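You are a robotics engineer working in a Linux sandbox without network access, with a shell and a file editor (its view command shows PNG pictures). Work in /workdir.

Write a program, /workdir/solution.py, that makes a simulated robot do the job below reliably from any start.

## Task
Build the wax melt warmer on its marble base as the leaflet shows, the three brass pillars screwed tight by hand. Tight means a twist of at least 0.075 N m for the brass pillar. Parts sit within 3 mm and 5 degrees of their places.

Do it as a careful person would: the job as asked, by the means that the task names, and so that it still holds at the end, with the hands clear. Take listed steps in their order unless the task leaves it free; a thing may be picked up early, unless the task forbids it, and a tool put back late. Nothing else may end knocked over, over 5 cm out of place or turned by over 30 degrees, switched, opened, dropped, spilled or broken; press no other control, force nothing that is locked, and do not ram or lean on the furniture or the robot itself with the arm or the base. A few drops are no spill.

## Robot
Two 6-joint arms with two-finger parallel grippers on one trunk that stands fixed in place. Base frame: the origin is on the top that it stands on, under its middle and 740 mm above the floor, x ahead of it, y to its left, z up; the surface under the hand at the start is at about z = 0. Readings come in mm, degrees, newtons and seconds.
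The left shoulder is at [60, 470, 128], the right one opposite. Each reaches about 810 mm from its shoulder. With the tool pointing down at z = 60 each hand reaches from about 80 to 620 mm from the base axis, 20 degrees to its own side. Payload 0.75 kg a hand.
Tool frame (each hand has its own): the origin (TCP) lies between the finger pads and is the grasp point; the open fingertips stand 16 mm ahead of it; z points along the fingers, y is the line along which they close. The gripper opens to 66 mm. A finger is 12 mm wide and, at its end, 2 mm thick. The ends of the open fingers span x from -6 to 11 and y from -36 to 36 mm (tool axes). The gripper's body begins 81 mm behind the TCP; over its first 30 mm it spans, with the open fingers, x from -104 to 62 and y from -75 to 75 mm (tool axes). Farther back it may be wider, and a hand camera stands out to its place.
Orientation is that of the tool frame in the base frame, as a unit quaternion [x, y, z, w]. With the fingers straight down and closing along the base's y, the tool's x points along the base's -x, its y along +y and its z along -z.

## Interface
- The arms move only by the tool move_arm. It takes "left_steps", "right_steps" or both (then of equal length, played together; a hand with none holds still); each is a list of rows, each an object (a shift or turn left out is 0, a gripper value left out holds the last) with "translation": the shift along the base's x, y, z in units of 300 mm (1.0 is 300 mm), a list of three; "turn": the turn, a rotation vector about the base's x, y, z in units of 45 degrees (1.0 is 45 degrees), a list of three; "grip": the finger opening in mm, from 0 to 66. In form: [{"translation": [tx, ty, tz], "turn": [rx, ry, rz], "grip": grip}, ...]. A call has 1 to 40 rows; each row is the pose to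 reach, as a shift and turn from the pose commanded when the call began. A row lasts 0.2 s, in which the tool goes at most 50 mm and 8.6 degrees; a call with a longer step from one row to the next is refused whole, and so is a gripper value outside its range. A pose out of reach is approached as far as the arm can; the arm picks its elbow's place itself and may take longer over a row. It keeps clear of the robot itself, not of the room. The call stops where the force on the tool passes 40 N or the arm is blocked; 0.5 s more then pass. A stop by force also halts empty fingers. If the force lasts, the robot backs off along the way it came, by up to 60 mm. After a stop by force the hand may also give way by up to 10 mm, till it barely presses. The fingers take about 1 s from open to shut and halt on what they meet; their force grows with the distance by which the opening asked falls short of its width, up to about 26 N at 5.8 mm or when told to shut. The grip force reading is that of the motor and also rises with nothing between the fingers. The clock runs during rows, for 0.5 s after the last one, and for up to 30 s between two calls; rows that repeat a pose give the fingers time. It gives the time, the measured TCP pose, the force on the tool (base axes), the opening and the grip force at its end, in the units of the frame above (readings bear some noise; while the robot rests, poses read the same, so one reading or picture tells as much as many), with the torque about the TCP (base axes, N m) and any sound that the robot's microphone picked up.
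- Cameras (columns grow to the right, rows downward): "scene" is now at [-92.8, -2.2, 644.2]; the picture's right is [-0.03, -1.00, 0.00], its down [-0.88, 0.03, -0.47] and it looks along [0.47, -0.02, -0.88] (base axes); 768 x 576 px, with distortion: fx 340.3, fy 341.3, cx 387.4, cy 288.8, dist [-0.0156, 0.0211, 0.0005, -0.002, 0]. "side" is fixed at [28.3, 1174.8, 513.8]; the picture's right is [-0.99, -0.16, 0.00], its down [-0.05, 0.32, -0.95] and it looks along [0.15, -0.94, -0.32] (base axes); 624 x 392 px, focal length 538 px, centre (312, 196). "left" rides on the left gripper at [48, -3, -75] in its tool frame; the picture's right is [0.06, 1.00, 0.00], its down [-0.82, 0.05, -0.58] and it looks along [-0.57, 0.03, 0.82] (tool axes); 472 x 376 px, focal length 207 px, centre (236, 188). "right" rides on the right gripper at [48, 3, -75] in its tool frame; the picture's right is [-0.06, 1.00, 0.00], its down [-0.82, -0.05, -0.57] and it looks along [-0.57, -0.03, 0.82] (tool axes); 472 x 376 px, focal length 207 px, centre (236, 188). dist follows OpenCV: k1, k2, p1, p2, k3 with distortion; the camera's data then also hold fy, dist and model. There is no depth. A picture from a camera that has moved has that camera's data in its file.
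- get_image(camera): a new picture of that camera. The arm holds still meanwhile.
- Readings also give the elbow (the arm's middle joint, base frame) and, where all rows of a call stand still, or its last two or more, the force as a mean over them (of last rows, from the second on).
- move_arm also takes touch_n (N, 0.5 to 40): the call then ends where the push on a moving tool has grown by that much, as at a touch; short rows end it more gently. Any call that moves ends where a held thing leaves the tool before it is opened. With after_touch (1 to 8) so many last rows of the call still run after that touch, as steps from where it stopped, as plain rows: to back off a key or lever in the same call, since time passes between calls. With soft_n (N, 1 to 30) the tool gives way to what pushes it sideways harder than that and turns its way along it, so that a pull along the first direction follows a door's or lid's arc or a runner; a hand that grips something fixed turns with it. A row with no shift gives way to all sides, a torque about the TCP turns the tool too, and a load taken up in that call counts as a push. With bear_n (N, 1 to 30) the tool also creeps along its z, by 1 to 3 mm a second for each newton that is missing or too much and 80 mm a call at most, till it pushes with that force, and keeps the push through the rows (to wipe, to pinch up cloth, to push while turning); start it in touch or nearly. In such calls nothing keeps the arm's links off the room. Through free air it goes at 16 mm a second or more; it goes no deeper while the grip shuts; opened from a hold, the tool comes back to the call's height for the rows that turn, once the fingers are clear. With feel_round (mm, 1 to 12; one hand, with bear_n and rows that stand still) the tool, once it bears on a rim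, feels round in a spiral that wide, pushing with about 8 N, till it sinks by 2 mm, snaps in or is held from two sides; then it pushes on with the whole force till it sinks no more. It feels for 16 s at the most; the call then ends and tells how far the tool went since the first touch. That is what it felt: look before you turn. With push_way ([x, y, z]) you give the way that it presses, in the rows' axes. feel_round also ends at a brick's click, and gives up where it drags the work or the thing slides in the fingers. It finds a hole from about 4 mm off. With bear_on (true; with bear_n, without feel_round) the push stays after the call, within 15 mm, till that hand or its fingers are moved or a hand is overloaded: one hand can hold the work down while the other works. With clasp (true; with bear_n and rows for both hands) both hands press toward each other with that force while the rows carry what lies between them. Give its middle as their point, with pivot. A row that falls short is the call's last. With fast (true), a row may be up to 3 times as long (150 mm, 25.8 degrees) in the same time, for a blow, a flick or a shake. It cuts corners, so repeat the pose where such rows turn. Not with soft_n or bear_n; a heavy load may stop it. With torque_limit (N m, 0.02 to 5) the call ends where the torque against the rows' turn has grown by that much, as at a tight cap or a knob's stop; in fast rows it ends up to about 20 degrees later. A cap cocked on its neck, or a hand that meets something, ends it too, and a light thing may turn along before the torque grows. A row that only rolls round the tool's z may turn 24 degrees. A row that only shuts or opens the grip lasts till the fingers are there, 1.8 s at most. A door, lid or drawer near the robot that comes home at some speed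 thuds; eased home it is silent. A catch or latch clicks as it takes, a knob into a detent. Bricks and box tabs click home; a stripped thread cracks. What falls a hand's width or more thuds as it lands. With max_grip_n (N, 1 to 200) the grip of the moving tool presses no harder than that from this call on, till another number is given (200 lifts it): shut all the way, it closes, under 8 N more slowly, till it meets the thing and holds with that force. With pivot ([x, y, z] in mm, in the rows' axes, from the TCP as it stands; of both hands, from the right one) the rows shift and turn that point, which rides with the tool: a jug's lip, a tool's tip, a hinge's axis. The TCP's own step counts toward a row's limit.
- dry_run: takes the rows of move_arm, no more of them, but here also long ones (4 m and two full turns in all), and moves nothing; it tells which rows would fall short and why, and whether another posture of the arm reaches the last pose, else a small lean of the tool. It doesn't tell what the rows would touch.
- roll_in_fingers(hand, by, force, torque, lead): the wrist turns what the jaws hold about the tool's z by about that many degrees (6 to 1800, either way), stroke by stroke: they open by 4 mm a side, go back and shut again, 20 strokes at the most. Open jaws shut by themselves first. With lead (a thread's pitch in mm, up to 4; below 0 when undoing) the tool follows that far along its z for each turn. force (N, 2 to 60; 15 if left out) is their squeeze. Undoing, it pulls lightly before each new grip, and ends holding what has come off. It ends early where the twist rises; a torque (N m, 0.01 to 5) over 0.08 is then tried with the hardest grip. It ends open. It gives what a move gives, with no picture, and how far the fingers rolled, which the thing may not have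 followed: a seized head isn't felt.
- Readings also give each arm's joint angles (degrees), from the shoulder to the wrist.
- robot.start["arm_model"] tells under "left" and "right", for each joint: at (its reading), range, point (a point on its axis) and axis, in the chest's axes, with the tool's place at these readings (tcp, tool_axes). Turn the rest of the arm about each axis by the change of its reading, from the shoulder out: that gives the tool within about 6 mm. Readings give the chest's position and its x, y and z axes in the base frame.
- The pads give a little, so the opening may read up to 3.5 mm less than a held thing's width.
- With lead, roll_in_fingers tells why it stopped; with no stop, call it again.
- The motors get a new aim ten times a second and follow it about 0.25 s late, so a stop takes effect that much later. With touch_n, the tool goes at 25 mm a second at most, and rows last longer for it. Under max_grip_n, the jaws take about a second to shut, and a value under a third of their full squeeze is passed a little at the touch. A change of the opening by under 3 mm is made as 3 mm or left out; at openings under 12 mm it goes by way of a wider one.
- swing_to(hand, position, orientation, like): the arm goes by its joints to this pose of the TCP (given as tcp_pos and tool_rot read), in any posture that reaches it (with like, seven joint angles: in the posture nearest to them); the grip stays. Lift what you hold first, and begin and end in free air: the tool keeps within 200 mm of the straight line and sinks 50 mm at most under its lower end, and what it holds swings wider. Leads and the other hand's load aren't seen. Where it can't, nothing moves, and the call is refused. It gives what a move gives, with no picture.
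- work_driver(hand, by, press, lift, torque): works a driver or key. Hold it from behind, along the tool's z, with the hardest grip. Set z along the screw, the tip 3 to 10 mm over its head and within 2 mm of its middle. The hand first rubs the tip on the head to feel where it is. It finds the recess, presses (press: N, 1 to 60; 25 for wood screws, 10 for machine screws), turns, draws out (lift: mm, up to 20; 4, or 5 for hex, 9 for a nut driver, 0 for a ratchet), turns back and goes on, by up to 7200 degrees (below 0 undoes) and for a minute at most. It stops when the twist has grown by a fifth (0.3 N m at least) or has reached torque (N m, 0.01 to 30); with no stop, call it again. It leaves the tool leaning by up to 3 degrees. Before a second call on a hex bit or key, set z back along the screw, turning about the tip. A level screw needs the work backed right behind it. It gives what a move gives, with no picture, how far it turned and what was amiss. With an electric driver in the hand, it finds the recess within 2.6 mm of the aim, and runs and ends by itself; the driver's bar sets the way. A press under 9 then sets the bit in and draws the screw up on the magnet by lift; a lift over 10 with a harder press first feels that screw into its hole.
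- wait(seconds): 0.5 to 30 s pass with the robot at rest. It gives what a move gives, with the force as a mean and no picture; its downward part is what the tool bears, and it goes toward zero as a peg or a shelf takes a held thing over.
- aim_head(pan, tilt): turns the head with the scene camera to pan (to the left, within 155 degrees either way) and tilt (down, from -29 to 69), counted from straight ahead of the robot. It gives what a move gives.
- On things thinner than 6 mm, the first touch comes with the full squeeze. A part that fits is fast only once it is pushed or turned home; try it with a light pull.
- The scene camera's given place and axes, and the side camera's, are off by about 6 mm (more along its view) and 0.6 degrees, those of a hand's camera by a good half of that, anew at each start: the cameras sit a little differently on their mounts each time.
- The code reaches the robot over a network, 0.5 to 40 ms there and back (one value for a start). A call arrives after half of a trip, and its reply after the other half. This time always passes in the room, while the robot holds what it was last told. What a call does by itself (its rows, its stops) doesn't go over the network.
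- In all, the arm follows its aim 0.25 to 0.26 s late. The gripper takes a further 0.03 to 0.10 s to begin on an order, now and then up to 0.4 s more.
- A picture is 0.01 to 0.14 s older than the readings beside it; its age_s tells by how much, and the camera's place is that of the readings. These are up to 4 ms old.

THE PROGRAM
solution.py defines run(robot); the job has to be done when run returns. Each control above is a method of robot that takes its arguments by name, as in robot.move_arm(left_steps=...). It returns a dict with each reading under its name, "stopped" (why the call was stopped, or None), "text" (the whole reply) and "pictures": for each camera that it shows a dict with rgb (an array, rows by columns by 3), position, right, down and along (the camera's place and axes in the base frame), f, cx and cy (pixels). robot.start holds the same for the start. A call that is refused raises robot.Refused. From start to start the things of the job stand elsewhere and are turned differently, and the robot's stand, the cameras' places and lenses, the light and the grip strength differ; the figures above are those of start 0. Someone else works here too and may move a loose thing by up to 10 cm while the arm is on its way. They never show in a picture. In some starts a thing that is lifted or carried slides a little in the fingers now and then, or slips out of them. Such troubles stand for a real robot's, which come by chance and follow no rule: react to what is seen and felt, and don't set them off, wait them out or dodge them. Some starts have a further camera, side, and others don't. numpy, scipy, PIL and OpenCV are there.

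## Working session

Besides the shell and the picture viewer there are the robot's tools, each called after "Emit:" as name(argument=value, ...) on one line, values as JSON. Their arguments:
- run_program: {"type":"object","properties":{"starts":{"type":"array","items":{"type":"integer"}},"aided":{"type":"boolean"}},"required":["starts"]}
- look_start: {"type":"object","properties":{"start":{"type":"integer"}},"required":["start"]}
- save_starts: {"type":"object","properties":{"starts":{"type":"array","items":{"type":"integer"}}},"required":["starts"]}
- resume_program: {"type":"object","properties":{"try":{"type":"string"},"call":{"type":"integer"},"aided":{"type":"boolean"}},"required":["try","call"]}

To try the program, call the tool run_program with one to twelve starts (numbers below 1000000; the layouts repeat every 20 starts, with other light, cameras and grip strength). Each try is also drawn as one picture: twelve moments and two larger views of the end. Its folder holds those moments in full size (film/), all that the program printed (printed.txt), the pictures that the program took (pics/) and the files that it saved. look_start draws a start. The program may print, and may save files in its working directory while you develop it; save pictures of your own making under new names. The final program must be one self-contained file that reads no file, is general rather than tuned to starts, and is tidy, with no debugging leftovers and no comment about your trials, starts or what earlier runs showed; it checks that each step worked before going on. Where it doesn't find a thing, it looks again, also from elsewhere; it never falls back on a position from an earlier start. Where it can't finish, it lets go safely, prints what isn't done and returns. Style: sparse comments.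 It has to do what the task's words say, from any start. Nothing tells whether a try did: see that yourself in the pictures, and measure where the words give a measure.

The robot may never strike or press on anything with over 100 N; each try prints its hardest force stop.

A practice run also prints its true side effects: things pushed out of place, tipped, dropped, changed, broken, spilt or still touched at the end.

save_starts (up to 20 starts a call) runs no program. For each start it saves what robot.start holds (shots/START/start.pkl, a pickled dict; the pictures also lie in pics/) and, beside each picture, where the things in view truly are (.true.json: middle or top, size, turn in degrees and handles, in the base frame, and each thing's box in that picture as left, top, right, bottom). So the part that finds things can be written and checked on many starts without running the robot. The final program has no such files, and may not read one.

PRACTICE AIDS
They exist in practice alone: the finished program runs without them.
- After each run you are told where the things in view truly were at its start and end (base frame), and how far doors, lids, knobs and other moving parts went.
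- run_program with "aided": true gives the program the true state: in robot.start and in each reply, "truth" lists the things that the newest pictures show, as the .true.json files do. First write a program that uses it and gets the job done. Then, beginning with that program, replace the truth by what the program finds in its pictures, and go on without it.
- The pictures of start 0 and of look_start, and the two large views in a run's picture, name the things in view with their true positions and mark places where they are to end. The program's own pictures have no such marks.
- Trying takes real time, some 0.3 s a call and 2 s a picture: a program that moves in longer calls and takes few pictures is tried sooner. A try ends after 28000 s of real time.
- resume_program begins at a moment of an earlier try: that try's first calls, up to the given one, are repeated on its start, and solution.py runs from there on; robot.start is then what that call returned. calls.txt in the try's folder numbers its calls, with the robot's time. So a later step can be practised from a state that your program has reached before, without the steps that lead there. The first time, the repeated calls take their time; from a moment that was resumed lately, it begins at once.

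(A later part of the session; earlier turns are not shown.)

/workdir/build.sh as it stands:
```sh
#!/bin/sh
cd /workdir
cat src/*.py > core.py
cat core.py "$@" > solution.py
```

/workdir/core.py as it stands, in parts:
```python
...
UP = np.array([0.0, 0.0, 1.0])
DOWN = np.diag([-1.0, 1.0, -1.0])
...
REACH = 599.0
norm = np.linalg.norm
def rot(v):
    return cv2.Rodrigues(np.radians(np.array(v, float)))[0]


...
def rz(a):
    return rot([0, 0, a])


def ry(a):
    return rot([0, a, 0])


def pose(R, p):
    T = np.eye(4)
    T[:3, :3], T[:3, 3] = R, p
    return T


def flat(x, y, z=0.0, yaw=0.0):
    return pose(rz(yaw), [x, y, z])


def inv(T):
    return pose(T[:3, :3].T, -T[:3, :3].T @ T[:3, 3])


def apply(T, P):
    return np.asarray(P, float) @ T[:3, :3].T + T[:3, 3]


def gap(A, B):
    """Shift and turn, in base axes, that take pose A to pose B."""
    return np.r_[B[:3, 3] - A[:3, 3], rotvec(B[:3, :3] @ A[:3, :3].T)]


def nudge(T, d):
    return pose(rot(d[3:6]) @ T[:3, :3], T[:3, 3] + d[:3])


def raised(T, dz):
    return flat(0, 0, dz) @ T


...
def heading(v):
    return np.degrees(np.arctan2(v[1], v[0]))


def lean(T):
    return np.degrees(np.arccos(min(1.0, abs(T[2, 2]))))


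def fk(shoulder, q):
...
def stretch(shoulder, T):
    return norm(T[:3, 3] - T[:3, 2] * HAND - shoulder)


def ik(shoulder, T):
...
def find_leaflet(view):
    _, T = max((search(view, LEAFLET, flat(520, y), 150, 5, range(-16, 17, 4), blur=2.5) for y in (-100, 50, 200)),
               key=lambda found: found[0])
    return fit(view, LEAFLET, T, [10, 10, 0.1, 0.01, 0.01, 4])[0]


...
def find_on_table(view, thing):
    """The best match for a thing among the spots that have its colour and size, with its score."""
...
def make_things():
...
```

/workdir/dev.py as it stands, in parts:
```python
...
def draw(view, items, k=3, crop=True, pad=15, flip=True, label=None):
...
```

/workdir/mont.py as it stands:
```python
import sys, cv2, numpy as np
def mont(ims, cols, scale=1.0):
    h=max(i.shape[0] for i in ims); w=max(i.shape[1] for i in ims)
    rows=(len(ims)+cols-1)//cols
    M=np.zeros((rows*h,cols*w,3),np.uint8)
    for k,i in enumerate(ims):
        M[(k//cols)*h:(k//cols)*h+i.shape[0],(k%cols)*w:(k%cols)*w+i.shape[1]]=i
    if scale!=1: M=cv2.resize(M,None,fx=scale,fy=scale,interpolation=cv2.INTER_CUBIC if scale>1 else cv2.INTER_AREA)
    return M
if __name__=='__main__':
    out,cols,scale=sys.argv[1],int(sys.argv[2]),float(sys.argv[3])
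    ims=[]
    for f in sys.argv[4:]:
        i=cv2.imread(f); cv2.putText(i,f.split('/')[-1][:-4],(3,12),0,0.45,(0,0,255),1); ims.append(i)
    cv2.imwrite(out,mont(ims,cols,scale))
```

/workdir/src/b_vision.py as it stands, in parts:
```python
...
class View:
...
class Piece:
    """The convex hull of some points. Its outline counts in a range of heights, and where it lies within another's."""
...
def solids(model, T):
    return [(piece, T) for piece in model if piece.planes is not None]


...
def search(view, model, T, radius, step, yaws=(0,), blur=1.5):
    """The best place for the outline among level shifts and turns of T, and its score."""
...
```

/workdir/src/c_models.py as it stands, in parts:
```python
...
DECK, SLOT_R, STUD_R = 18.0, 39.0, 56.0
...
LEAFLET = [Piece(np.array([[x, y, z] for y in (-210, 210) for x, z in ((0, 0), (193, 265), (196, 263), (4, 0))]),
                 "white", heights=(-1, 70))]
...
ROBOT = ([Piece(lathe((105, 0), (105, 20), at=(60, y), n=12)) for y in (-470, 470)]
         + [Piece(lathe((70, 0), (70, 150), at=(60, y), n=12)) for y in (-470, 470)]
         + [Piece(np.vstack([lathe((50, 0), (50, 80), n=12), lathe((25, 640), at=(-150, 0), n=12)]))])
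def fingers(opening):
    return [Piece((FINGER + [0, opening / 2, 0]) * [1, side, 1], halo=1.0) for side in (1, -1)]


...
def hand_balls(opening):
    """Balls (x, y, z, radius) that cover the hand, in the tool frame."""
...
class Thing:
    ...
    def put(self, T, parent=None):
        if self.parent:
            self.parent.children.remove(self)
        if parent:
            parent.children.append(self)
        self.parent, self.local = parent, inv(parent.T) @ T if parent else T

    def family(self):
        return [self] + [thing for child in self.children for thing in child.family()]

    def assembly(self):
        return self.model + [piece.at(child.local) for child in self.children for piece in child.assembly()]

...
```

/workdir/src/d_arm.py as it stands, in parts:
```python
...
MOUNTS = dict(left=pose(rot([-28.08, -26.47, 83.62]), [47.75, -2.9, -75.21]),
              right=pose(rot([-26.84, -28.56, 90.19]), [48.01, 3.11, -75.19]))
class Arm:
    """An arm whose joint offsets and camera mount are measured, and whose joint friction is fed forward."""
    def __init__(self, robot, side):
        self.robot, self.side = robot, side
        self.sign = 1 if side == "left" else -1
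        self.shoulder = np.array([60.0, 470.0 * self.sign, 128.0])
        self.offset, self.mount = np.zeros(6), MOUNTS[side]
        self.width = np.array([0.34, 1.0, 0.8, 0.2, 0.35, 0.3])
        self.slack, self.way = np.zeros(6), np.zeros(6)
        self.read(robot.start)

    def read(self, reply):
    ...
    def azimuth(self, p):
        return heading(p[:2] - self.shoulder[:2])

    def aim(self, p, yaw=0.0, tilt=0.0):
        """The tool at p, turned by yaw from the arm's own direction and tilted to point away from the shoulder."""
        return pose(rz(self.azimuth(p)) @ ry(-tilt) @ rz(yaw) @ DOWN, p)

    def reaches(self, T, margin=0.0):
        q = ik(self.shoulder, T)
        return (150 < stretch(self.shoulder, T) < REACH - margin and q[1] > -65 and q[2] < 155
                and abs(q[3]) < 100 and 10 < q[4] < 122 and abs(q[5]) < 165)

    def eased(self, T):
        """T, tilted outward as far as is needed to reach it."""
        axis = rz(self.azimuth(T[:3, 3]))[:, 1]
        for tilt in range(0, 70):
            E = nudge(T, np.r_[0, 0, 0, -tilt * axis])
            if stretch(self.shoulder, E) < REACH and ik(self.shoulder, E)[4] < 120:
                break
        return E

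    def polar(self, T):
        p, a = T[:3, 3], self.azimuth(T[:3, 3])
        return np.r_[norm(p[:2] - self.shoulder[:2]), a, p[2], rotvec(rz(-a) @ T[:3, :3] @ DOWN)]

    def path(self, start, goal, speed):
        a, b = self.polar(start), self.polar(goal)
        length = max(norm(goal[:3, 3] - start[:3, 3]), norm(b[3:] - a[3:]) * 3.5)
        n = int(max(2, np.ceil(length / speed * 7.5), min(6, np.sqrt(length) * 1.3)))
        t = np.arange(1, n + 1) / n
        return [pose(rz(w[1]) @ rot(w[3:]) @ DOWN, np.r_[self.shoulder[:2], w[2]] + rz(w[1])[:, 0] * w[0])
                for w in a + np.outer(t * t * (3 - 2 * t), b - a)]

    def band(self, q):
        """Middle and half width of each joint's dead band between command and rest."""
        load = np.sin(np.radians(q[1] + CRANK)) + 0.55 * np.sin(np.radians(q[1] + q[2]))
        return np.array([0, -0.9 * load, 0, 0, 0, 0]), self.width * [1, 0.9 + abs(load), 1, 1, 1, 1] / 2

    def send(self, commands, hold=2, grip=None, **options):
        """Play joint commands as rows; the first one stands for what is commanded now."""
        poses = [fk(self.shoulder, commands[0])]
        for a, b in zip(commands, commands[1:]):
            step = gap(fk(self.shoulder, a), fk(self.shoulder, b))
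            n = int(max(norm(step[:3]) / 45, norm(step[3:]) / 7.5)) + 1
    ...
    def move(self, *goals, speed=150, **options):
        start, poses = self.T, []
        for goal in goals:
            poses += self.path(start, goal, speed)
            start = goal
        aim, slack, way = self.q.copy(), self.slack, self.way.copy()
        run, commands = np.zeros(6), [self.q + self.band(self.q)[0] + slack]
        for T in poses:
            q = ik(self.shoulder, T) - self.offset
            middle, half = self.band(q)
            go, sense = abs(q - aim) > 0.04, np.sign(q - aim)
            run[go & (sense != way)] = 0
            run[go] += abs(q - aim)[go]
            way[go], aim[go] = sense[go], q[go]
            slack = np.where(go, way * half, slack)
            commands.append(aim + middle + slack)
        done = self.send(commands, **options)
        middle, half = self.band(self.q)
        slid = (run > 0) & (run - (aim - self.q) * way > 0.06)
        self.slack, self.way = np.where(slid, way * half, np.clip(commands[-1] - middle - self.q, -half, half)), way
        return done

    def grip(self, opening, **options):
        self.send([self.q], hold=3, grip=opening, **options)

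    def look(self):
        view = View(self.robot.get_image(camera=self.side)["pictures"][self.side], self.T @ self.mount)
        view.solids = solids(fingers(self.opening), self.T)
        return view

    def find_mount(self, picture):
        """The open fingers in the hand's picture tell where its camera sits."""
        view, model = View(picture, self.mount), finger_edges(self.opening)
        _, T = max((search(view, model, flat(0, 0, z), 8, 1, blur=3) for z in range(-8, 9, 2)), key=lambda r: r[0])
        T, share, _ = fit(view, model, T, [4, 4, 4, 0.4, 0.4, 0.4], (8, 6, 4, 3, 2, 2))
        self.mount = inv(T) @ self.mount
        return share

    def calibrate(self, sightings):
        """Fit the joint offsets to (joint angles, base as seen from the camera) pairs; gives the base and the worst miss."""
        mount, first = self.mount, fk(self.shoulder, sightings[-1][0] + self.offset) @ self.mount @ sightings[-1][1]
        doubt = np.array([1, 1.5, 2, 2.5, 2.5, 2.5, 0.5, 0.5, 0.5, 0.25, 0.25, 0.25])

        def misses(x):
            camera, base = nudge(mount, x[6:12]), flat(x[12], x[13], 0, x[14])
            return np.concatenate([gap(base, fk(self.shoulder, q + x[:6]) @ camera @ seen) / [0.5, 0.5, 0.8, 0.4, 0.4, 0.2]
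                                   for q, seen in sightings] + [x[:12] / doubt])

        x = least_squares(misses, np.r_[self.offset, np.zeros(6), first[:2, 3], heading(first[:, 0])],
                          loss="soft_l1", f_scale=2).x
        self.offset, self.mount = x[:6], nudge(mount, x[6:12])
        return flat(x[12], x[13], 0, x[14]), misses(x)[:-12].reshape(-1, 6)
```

```bash
cd /workdir && python - <<'EOF'
p='src/d_arm.py'; s=open(p).read()
s=s[:s.index('\n    def calibrate(self')]
a=s.index('    def reaches('); b=s.index('    def band(')
s=s[:a]+'''    def reaches(self, T, margin=0.0):
        q = ik(self.shoulder, T)
        return (stretch(self.shoulder, T) < REACH - margin and -95 < q[1] < 66 and q[2] < 165
                and abs(q[3]) < 100 and 10 < q[4] < 121 and abs(q[5]) < 160)

    def eased(self, T, pivot=None):
        """T, tilted about a point to face away from the shoulder as far as it takes to reach it."""
        pivot = T[:3, 3] if pivot is None else pivot
        axis = rz(self.azimuth(pivot))[:, 1]
        for tilt in range(60):
            R = rot(-tilt * axis)
            E = pose(R, pivot - R @ pivot) @ T
            if stretch(self.shoulder, E) < REACH and ik(self.shoulder, E)[4] < 120:
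                break
        return E

    def polar(self, T):
        """Radius, azimuth and height of the tool, then its tilt (two numbers) and roll in the arm's plane."""
        p, a = T[:3, 3], self.azimuth(T[:3, 3])
        R = rz(-a) @ T[:3, :3] @ DOWN
        swing = np.cross(UP, R[:, 2])
        swing *= heading([R[2, 2], norm(swing)]) / max(norm(swing), 1e-12)
        return np.r_[norm(p[:2] - self.shoulder[:2]), a, p[2], swing[:2], heading((rot(-swing) @ R)[:, 0])]

    def between(self, start, goal, shares):
        a, b = self.polar(start), self.polar(goal)
        return [pose(rz(w[1]) @ rot([w[3], w[4], 0]) @ rz(w[5]) @ DOWN, np.r_[self.shoulder[:2], w[2]] + rz(w[1])[:, 0] * w[0])
                for w in a + np.outer(shares, b - a)]

    def path(self, start, goal, speed):
        length = max(norm(goal[:3, 3] - start[:3, 3]), norm((self.polar(goal) - self.polar(start))[3:]) * 3.5)
        n = int(max(2, np.ceil(length / speed * 7.5), min(6, np.sqrt(length) * 1.3)))
        t = np.arange(1, n + 1) / n
        return self.between(start, goal, t * t * (3 - 2 * t))

'''+s[b:]
s=s.replace("        self.read(robot.start)\n","        self.children, self.parked = [], False\n        self.read(robot.start)\n")
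s=s.replace("        start, poses = self.T, []\n","        start, poses, self.parked = self.T, [], False\n")
s=s.replace('''    def grip(self, opening, **options):
        self.send([self.q], hold=3, grip=opening, **options)
''','''    def settle(self, goal, point, tolerance, tries=5):
        """Correct until a point that rides with the tool is that close, sideways, to where the goal puts it."""
        local = apply(inv(goal), point)
        for attempt in range(tries + 1):
            miss = apply(self.T, local) - point
            if attempt == tries or (norm(miss[:2]) < tolerance and abs(miss[2]) < 1.2 + tolerance and norm(gap(self.T, goal)[3:]) < 1.5):
                return miss
            self.move(goal, speed=40)

    def grip(self, opening, force=200):
        self.send([self.q], hold=6, grip=opening, max_grip_n=force)
''')
s+='''

def calibrate(arms, sightings):
    """Fit joint offsets and mounts to (arm, joint angles, base in the camera's frame). Gives the base and the worst miss."""
    doubt = np.tile([1.2, 1.5, 2, 2.5, 2.5, 2.5, 0.5, 0.5, 0.5, 0.25, 0.25, 0.25], len(arms))

    def misses(x):
        base, own = flat(x[-3], x[-2], 0, x[-1]), dict(zip(arms, x[:-3].reshape(-1, 12)))
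        return np.concatenate([gap(base, fk(arm.shoulder, q + own[arm][:6]) @ nudge(arm.finger_mount, own[arm][6:]) @ seen)
                               / [0.5, 0.5, 0.8, 0.4, 0.4, 0.25] for arm, q, seen in sightings] + [x[:-3] / doubt])

    arm, q, seen = sightings[0]
    first = fk(arm.shoulder, q) @ arm.mount @ seen
    x = least_squares(misses, np.r_[0 * doubt, first[:2, 3], heading(first[:, 0])], loss="soft_l1", f_scale=2).x
    for arm, own in zip(arms, x[:-3].reshape(-1, 12)):
        arm.offset, arm.mount = own[:6], nudge(arm.finger_mount, own[6:])
    return flat(x[-3], x[-2], 0, x[-1]), abs(misses(x)).max()
'''
s=s.replace("        self.mount = inv(T) @ self.mount\n","        self.mount = self.finger_mount = inv(T) @ self.mount\n")
s=s.replace("self.offset, self.mount = np.zeros(6), MOUNTS[side]","self.offset, self.mount, self.finger_mount = np.zeros(6), MOUNTS[side], MOUNTS[side]")
open(p,'w').write(s)
EOF
cat > src/f_job.py <<'EOF'


# ---- The job ----

class Trouble(Exception):
    pass


class Room:
    """Distances from balls to a set of convex pieces."""

    def __init__(self, pieces):
        planes = [piece.planes @ inv(T) for piece, T in pieces]
        self.planes, self.starts = np.vstack(planes), np.cumsum([0] + [len(p) for p in planes[:-1]])

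    def gaps(self, T, balls):
        d = apply(T, balls[:, :3]) @ self.planes[:, :3].T + self.planes[:, 3]
        return (np.maximum.reduceat(d, self.starts, axis=1) - balls[:, 3:]).min(0)


def level(T, z=0.0):
    return flat(T[0, 3], T[1, 3], z, heading(T[:, 0]))


def grasp_of(thing, direction, tilt):
    """The tool in the thing's frame."""
    R = rz(direction) @ ry(-tilt) @ DOWN
    return pose(R, UP * (thing.grip - 10 + 0.08 * tilt) - R @ [2 if thing.width > 20 else 0, 0, 10])


def open_width(thing):
    return min(66.0, thing.width + 18)


class Job:
    def __init__(self, robot):
        self.robot = robot
        self.left, self.right = self.arms = [Arm(robot, "left"), Arm(robot, "right")]
        self.things = make_things()
        self.base = self.things["base"]
        self.all = [thing for root in self.things.values() for thing in root.family()]
        self.fixed, self.head_shift = solids(ROBOT, np.eye(4)), np.zeros(3)
        self.leaflet = None

    # -- Looking --

    def pieces(self, skip=()):
        return self.fixed + solids(LEAFLET, self.leaflet) + [s for thing in self.all if thing not in skip
                                                             for s in solids(thing.model, thing.T)]

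    def head_view(self):
        for arm in self.arms:
            self.park(arm)
        view = View(self.robot.get_image(camera="scene")["pictures"]["scene"])
        view.T[:3, 3] += self.head_shift
        return view

    def survey(self, wanted):
        """Find these things on the table with the head camera."""
        view = self.head_view()
        if self.leaflet is None:
            self.leaflet = find_leaflet(view)
        unknown = [thing for root in wanted for thing in root.family()]
        for thing in wanted:
            view.solids = self.pieces(unknown)
            score, T = find_on_table(view, thing)
            if score < 0.15:
                raise Trouble("the %s is not to be seen" % thing.name)
            thing.put(level(T))
            unknown = [other for other in unknown if other not in thing.family()]

    def sight(self, view, thing, radius, sigma=(5, 5, 1, 0.4, 0.4, 3)):
        """Look for a standing thing, with what is on it, near where it was; if it is there, note its pose."""
        own, model = view.solids, thing.assembly()
        view.solids = own + [s for other in self.all if other not in thing.family() for s in solids(other.model, other.T)]
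        start = thing.T if thing.parent else level(thing.T)
        sigma = np.multiply(sigma, [1, 1, 1, 1, 1, 1 if thing.period else 0.01])
        T = start
        if radius:
            _, T = search(view, model, T, radius, 2 + radius / 40, range(-8, 9, 4) if thing.period else [0], blur=2)
        if radius and thing.period == 120:
            _, T = search(view, model, T, 2, 2, range(-60, 60, 2))
        T, share, count = fit(view, model, T, sigma)
        view.solids = own
        if share < 0.6 or count < 20:
            return False
        thing.put(T, thing.parent)
        return True

    def viewpoint(self, arm, point, yaw=0.0, back=10.0, distance=120.0):
        """A free pose from which the hand's camera sees this point."""
        room, balls = Room(self.pieces(arm.children)), self.balls(arm)
        for distance in np.arange(distance, distance + 130, 15):
            T = arm.aim(point, yaw)
            T = arm.eased(T @ pose(np.eye(3), [back, 0, -distance]), point)
            if room.gaps(T, balls).min() > 20:
                break
        return T

    def calibrate(self):
        for _ in range(3):
            sightings = []
            for arm in self.arms:
                for yaw, back, distance in ((0, 10, 170), (-80, 10, 130), (80, 10, 130), (0, 110, 130), (0, 0, 110)):
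                    self.travel(arm, self.viewpoint(arm, apply(self.base.T, UP * DECK), yaw, back, distance))
                    view, known = arm.look(), self.base.T
                    first = not any(who is arm for who, _, _ in sightings)
                    if self.sight(view, self.base, 60 if first else 25, (20, 20, 20, 5, 5, 5)):
                        sightings.append((arm, arm.q, inv(view.T) @ self.base.T))
                        known, miss = calibrate(self.arms, sightings)
                    self.base.put(known)
            if all(sum(who is arm for who, _, _ in sightings) >= 3 for arm in self.arms) and miss < 6:
                return
            self.survey([self.base])
        raise Trouble("the hands' cameras could not be tuned on the base")

    # -- Moving about --

    def balls(self, arm, opening=None):
        balls = hand_balls(arm.opening if opening is None else opening)
        for thing in arm.children:
            P = np.vstack([piece.P[::1 + len(piece.P) // 24] for piece in thing.model] + [np.outer(range(0, int(thing.height), 15), UP)])
            balls = np.vstack([balls, np.c_[apply(thing.local, P), np.full(len(P), 1.0)]])
        return balls

    def lifted(self, arm, T, dz):
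        """T raised; where that is out of reach, tilted about the lowest point of the hand or of what it holds."""
        T = raised(T, dz)
        return arm.eased(T, apply(T, arm.children[0].local[:3, 3] if arm.children else [0, 0, 16]))

    def travel(self, arm, goal, **options):
        """Up, across at the least height that clears everything, and down."""
        for other in self.arms:
            if other is not arm:
                self.park(other)
        self.cross(arm, goal, **options)

    def cross(self, arm, goal, **options):
        start, room, balls = arm.T, Room(self.pieces(arm.children)), self.balls(arm, max(arm.opening, options.get("grip", 0)))
        routes = []
        for z in [0] + list(range(60, 340, 20)):
            a, b = (self.lifted(arm, T, z - T[2, 3]) if z > T[2, 3] else T for T in (start, goal))
            legs = [(start, a), (b, goal)]
            worst = min(room.gaps(T, balls).min() for T in arm.between(a, b, np.linspace(0, 1, 25)))
            ends = min(room.gaps(T, balls).min() for leg in legs for T in arm.between(*leg, [0.25, 0.5, 0.75]))
            routes.append((min(worst, ends + 15), [T for T in (a, b) if T is not start and T is not goal]))
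            if worst > 22:
                break
        if not arm.move(*max(routes, key=lambda route: route[0])[1], goal, speed=130 if arm.children else 200, **options):
            raise Trouble("the %s arm was stopped: %s" % (arm.side, arm.reply["stopped"]))

    def park(self, arm):
        goal = arm.aim(arm.shoulder + [230, arm.sign * 20, 130])
        if arm.parked:
            return
        if self.leaflet is None:
            arm.move(goal, speed=200)
        else:
            self.cross(arm, goal)
        arm.parked = True

    # -- Choosing an arm and a grasp --

    def effort(self, arm, T, lift, room, balls):
        """What speaks against this tool pose with a straight lift from it; infinite if it cannot be."""
        if not (arm.reaches(T) and arm.reaches(raised(T, lift))):
            return np.inf
        gaps = np.min([room.gaps(raised(T, dz), balls) for dz in (0, 20, 40)], 0)
        if gaps.min() < 1:
            return np.inf
        roll = abs(ik(arm.shoulder, T)[5])
        return (np.maximum(0, 16 - gaps) ** 2).sum() * 0.2 + 0.05 * roll + max(0, stretch(arm.shoulder, raised(T, lift)) - 585) * 0.3

    def plan(self, thing, seats, parent, arms=None, tilts=(0, 8, 15, 22, 30, 38)):
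        """The best (effort, arm, grasp, seat) to take a thing to one of these seats on its parent, or on the table."""
        rooms = [Room(self.pieces([thing, below])) for below in (thing.parent, parent)]
        balls = [hand_balls(open_width(thing)), hand_balls(min(66, thing.width + 6))]
        best, known = (np.inf, None, None, None), {}
        for tilt in tilts:
            for arm in arms or self.arms:
                for direction in (0, 180) if thing.period == 180 else np.arange(0, 360, 15) - heading(thing.T[:, 0]):
                    grasp = grasp_of(thing, direction, tilt)
                    taking = tilt + self.effort(arm, level(thing.T, thing.T[2, 3]) @ grasp, 22 if thing.parent else 10, rooms[0], balls[0])
                    for seat in seats if taking < best[0] else ():
                        T = (parent.T @ seat if parent else seat) @ grasp
                        key = (arm, *T.round(1).flat)
                        if key not in known:
                            known[key] = self.effort(arm, T, 16, rooms[1], balls[1])
                        if taking + known[key] < best[0]:
                            best = (taking + known[key], arm, grasp, seat)
        return best

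    # -- Taking and setting down --

    def pick(self, arm, thing, grasp):
        """Take a thing; False if it is not where it was thought to be, or did not come up."""
        root, planned = thing.root(), thing.T
        over = thing.height - thing.grip + 42
        for attempt in range(3):
            self.travel(arm, self.lifted(arm, level(thing.T, thing.T[2, 3]) @ grasp, over), grip=open_width(thing))
            view, before = arm.look(), thing.T
            if not self.sight(view, root, 45 if attempt == 0 else 12):
                self.survey([root])
                return False
            moved = gap(planned, thing.T)
            if norm(moved[:3]) > 15 or abs(moved[5]) > 8:
                return False
            if norm(gap(before, thing.T)[:2]) < 2.5:
                break
        goal = level(thing.T, thing.T[2, 3]) @ grasp
        arm.move(raised(goal, 10), goal, speed=70)
        arm.settle(goal, goal[:3, 3], 0.8, 3)
        arm.grip(0, thing.force)
        home = thing.parent, thing.T
        if abs(arm.opening + 1.5 - thing.width) > 3.5:
            arm.grip(open_width(thing))
            arm.move(self.lifted(arm, goal, over))
            return False
        T = thing.T
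        T = nudge(T, np.r_[-arm.T[:3, 1] * apply(inv(arm.T) @ T, UP * thing.grip)[1], 0, 0, 0])
        thing.put(T, arm)
        self.in_hand(arm.look(), arm)
        arm.move(raised(arm.T, 22), speed=50)
        return self.in_hand(arm.look(), arm)

    def in_hand(self, view, arm):
        """Measure how the held thing lies in the fingers."""
        thing = arm.children[0]
        T, share, count = fit(view, thing.model, thing.T, [1.5, 0.7, 1.5, 0.7, 1, 0.7], frame=arm.T @ flat(0, 0, 8))
        if share < 0.5:
            return False
        thing.put(T, arm)
        return True

    def place(self, arm, thing, parent, seat, depth):
        """Lower the held thing into its seat, which is that deep; gives how far it stays above it."""
        def goal(dz):
            return raised(parent.T @ seat @ inv(thing.local), dz)

        self.travel(arm, self.lifted(arm, goal(0), depth + 22))
        for height in (depth + 8, depth + 3):
            view = arm.look()
            self.in_hand(view, arm)
            self.sight(view, parent, 6, (3, 3, 2, 0.6, 0.6, 2))
            arm.move(goal(height), speed=50)
        arm.settle(goal(depth + 3), apply(parent.T @ seat, UP * (depth + 3)), 0.6)
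        arm.move(goal(-4), speed=25)
        return (inv(parent.T @ seat) @ thing.T)[:3, 3]

    def release(self, arm, thing, parent, seat):
        arm.grip(min(66, thing.width + 7))
        thing.put(parent.T @ seat, parent)
        arm.move(self.lifted(arm, arm.T, thing.height - thing.grip + 45), speed=70)
EOF
cat > dbg.py <<'EOF'


import pickle, sys
np.set_printoptions(suppress=True, linewidth=200, precision=1)
FITS, _fit, _send, _look, VIEWS = [], fit, Arm.send, Arm.look, {}
VERBOSE = True
def fit(view, model, T, sigma, reaches=(6, 4, 3, 2, 2), frame=None):
    r = _fit(view, model, T, sigma, reaches, frame)
    who = sys._getframe(1)
    if who.f_code.co_name not in ('find_on_table', 'find_leaflet', 'find_mount'):
        th = who.f_locals.get('thing'); name = th.name if th else ''
        VIEWS[id(view.rgb)] = view.rgb
        FITS.append(dict(who=who.f_code.co_name, name=name, rgb=view.rgb, f=view.f, c=view.c, cam=view.T.copy(), solids=list(view.solids), model=model, T0=T, T=r[0], sigma=sigma, frame=frame, share=r[1], count=r[2]))
        if VERBOSE: print('  fit%d' % (len(FITS) - 1), who.f_code.co_name, name, '%.2f %d' % r[1:], gap(T, r[0]))
    return r
def dump():
    import gzip
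    class P(pickle.Pickler):
        def reducer_override(s, o):
            if isinstance(o, Piece): return dict, (dict(o.__dict__, pid=id(o)),)
            return NotImplemented
    with gzip.open('fits.pkl.gz', 'wb', 1) as f: P(f).dump(FITS)
EOF
cat > e2.py <<'EOF'
def turns(seat): return [seat@flat(0,0,0,a) for a in range(0,360,15)]
def run(robot):
    J=Job(robot)
    try:
        for a in J.arms: print(a.find_mount(robot.start['pictures'][a.side]))
        J.survey(list(J.things.values()))
        b0=J.base.T
        J.calibrate()
        print([a.offset for a in J.arms],J.base.T[:3,3])
        J.head_shift=J.base.T[:3,3]-b0[:3,3]; D=flat(*J.head_shift)
        for t in J.things.values():
            if t is not J.base: t.put(D@t.T)
        J.leaflet=D@J.leaflet
        T=J.things
        for thing,parent,seat,depth in ((T['holder'],J.base,flat(0,0,18),5.5),(T['light'],T['holder'],flat(0,0,16),10),(T['block'].children[0],J.base,flat(56,0,26),2)):
            for k in range(3):
                c,arm,G,S=J.plan(thing,turns(seat),parent,**(dict(tilts=(0,)) if depth==2 else {})); print(thing.name,c,arm.side,lean(G))
                if J.pick(arm,thing,G): break
            print('opening',arm.opening,arm.reply[arm.side+'_gripper_force'])
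            print('placed',J.place(arm,thing,parent,S,depth),arm.reply[arm.side+'_ft_force'])
            if depth==2: break
            J.release(arm,thing,parent,S); J.sight(arm.look(),thing,0,(2,2,2,2,2,2)); print(thing.local[:3,3])
        print('CALLS')
        for k in range(4):
            o=robot.roll_in_fingers(hand=arm.side,by=720,force=15,torque=0.1,lead=1.0); arm.read(o); print(o['text'][:600]); print((inv(J.base.T)@thing.T)[:3,3]); arm.look()
    finally: dump()
EOF
./build.sh dbg.py e2.py
cat >> dev.py <<'EOF'
def loadfits(run):
    import gzip
    F=pickle.load(gzip.open(glob.glob(f'runs/{run}*/fits.pkl.gz')[0]))
    memo={}
    def pc(d):
        if id(d) not in memo:
            p=Piece.__new__(Piece); p.__dict__.update(d); memo[id(d)]=p
        return memo[id(d)]
    for e in F:
        v=View.__new__(View); v.rgb,v.f,v.c,v.T,v.maps=e['rgb'],e['f'],e['c'],e['cam'],{}
        v.solids=[(pc(p),T) for p,T in e['solids']]; e['view']=v; e['model']=[pc(p) for p in e['model']]
    return F
def show(run,idx,cols=4,k=2,crop=True,out='v/a.png',scale=1,pad=25):
    F=loadfits(run) if isinstance(run,str) else run
    cv2.imwrite(out,mont([draw(F[i]['view'],[(F[i]['model'],F[i]['T'])],k=k,crop=crop,pad=pad,label=f"{i} {F[i]['who']} {F[i]['share']:.2f}") for i in idx],cols,scale))
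EOF
```

```text
(no output)
```

Emit:
run_program(starts=[0], aided=true)

```text
start 0: the program ran to its end; ended at 425 s after 97 calls; force stops 0; side effects: none; picture: runs/009_start0/film.png
truly, at the start (base frame, mm): marble warmer base middle [308.0, -23.0, 15.0], turned -100.0 degrees; teal tealight holder middle [176.0, 288.0, 13.0], turned 151.0 degrees; red night light middle [179.0, -16.0, 11.0], turned -87.0 degrees; amber pane middle [302.0, 141.0, 48.0], turned -72.0 degrees; amber pane middle [350.0, 157.0, 48.0], turned -72.0 degrees; amber pane middle [397.0, 173.0, 48.0], turned -72.0 degrees; black top plate middle [121.0, -243.0, 9.0], turned -70.0 degrees; white melt dish middle [482.0, -301.0, 11.0], turned -11.0 degrees; purple wax melt middle [301.0, 278.0, 10.0], turned 155.0 degrees; brass pillar middle [286.0, -165.0, 59.0], turned -84.0 degrees; brass pillar middle [336.0, -159.0, 59.0], turned -84.0 degrees; brass pillar middle [386.0, -154.0, 59.0], turned -84.0 degrees; pane stand middle [350.0, 157.0, 12.0], turned -72.0 degrees; warmer leaflet middle [578.0, 63.0, 133.0], turned -94.0 degrees; pillar block middle [336.0, -159.0, 11.0], turned -84.0 degrees; medium mould tube middle [323.0, -430.0, 40.0], turned -90.0 degrees
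truly, at the end (base frame, mm): marble warmer base middle [305.0, -28.0, 15.0], turned -96.0 degrees; teal tealight holder middle [305.0, -27.0, 31.0], turned 138.0 degrees; red night light middle [305.0, -27.0, 48.0], turned -54.0 degrees; amber pane middle [302.0, 141.0, 48.0], turned -72.0 degrees; amber pane middle [350.0, 157.0, 48.0], turned -72.0 degrees; amber pane middle [397.0, 173.0, 48.0], turned -72.0 degrees; black top plate middle [121.0, -243.0, 9.0], turned -70.0 degrees; white melt dish middle [482.0, -301.0, 11.0], turned -11.0 degrees; purple wax melt middle [301.0, 278.0, 10.0], turned 155.0 degrees; brass pillar middle [286.0, -165.0, 59.0], turned -84.0 degrees; brass pillar middle [336.0, -159.0, 59.0], turned -84.0 degrees; brass pillar middle [282.0, 24.0, 72.0], turned 86.0 degrees; pane stand middle [350.0, 157.0, 12.0], turned -72.0 degrees; pillar block middle [336.0, -159.0, 11.0], turned -84.0 degrees; warmer leaflet middle [578.0, 63.0, 133.0], turned -94.0 degrees; green tape gun middle [212.0, 707.0, 29.0], turned 6.0 degrees
 12.2, -2.0]
CALLS
time: 211.3
left_tcp_pos: [283.6, 484.2, 265.3]
left_tool_rot: [-0.062, 0.998, -0.014, -0.009]
left_ft_force: [1.5, 0.3, 0.3]
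left_wrist_torque: [0.02, 0.03, 0.01]
left_opening: 44.7
left_gripper_force: 0.1
left_joint angles: [-5.0, -24.4, 0.0, 106.9, 1.6, 98.6, 2.2]
left_elbow: [-10.0, 463.8, 426.1]
right_tcp_pos: [288.8, 17.1, 67.9]
right_tool_rot: [0.83, 0.556, -0.036, -0.024]
right_ft_force: [-0.6, 3.5, 0.1]
right_wrist_torque: [-0.09, -0.1, -0.01]
right_opening: 13.3
right_gripper_force: 15.2
right_joint angles: [63.2, 43.0, 0.0, 54.7, 4.5, 84.5, 175.1]
right_elbow: [172.1, -249.0, 307.0]
[ 55.5   4.7 -12.6]
time: 273.3
left_tcp_pos: [283.0, 484.1, 266.1]
left_tool_rot: [-0.062, 0.998, -0.014, -0.007]
left_ft_force: [1.0, 0.6, 0.6]
left_mean force: [0.23, -0.05, 0.02]
left_wrist_torque: [0.0, -0.01, 0.02]
left_opening: 44.7
left_gripper_force: 0.1
left_joint angles: [-5.1, -24.6, 0.0, 106.9, 1.6, 98.6, 2.2]
left_elbow: [-11.1, 463.8, 426.0]
right_tcp_pos: [287.5, 17.2, 73.1]
right_tool_rot: [0.716, 0.696, -0.035, -0.03]
right_ft_force: [-1.8, -1.6, -1.2]
right_mean force: [0.27, 0.84, 0.29]
right_wrist_torque: [0.11, -0.08, 0.03]
right_opening: 63.1
right_gripper_force: 0.0
right_joint angles: [63
[55.7  6.2 -7.6]
time: 358.6
left_tcp_pos: [282.9, 484.1, 266.3]
left_tool_rot: [-0.061, 0.998, -0.014, -0.006]
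left_ft_force: [0.4, -0.3, -0.5]
left_mean force: [-0.2, 0.06, -0.06]
left_wrist_torque: [0.02, -0.01, -0.02]
left_opening: 44.7
left_gripper_force: 0.0
left_joint angles: [-5.1, -24.7, 0.0, 106.9, 1.6, 98.6, 2.2]
left_elbow: [-11.1, 464.0, 425.1]
right_tcp_pos: [270.5, 20.6, 50.9]
right_tool_rot: [0.785, 0.617, -0.052, -0.034]
right_ft_force: [-8.8, -5.8, 0.3]
right_mean force: [-7.23, -5.81, -0.5]
right_wrist_torque: [0.18, 0.02, -0.04]
right_opening: 64.7
right_gripper_force: 0.1
right_joint angle
[ 65.   23.7 -30.3]
time: 424.5
left_tcp_pos: [282.9, 484.1, 266.4]
left_tool_rot: [-0.061, 0.998, -0.014, -0.006]
left_ft_force: [-0.8, 0.2, 0.5]
left_mean force: [0.08, 0.01, 0.13]
left_wrist_torque: [-0.03, 0.0, -0.01]
left_opening: 44.7
left_gripper_force: 0.1
left_joint angles: [-5.1, -24.7, 0.0, 106.9, 1.6, 98.6, 2.1]
left_elbow: [-11.1, 464.0, 425.1]
right_tcp_pos: [281.5, 13.8, 52.3]
right_tool_rot: [0.816, 0.575, -0.049, -0.03]
right_ft_force: [-0.6, -1.6, -0.8]
right_mean force: [-0.17, -0.44, -0.34]
right_wrist_torque: [0.12, -0.02, -0.03]
right_opening: 65.9
right_gripper_force: 0.1
right_joint angles
[ 54.7  15.  -28.7]
```

```bash
cd /workdir && ls && wc -l src/*.py *.py && cat build.sh && cat runs/009_start0/calls.txt | tail -40
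```

```text
base_fit.pkl
build.sh
core.py
dbg.py
dev.py
e1.py
e2.py
geo.py
geo_base.py
geo_fing.py
kinfit.py
mont.py
old
pics
runs
shots
solution.py
src
start0
t1.py
t2.py
t3.py
t4.py
t5.py
t6.py
trk.py
v
   105 src/a_kin.py
   188 src/b_vision.py
    91 src/c_models.py
   164 src/d_arm.py
    65 src/e_scene.py
   253 src/f_job.py
   866 core.py
    22 dbg.py
    41 dev.py
    43 e1.py
    26 e2.py
    38 geo.py
    55 geo_base.py
    83 geo_fing.py
    37 kinfit.py
    15 mont.py
   914 solution.py
    12 t1.py
     9 t2.py
    10 t3.py
    17 t4.py
    20 t5.py
    19 t6.py
   154 trk.py
  3247 total
#!/bin/sh
cd /workdir
cat src/*.py > core.py
cat core.py "$@" > solution.py
58 130.0 s move_arm
59 130.1 s get_image
60 132.2 s move_arm
61 132.2 s get_image
62 136.8 s move_arm
63 136.8 s get_image
64 138.8 s move_arm
65 138.8 s get_image
66 140.2 s move_arm
67 141.5 s move_arm
68 142.8 s move_arm
69 144.1 s move_arm
70 145.4 s move_arm
71 146.7 s move_arm
72 148.6 s move_arm
73 150.5 s move_arm
74 152.6 s move_arm
75 152.6 s get_image
76 158.7 s move_arm
77 162.4 s move_arm
78 162.4 s get_image
79 165.8 s move_arm
80 167.9 s move_arm
81 167.9 s get_image
82 170.0 s move_arm
83 170.1 s get_image
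84 176.1 s move_arm
85 176.1 s get_image
86 178.5 s move_arm
87 178.5 s get_image
88 180.5 s move_arm
89 182.0 s move_arm
90 211.3 s roll_in_fingers
91 211.4 s get_image
92 273.3 s roll_in_fingers
93 273.3 s get_image
94 358.6 s roll_in_fingers
95 358.6 s get_image
96 424.5 s roll_in_fingers
97 424.5 s get_image
```

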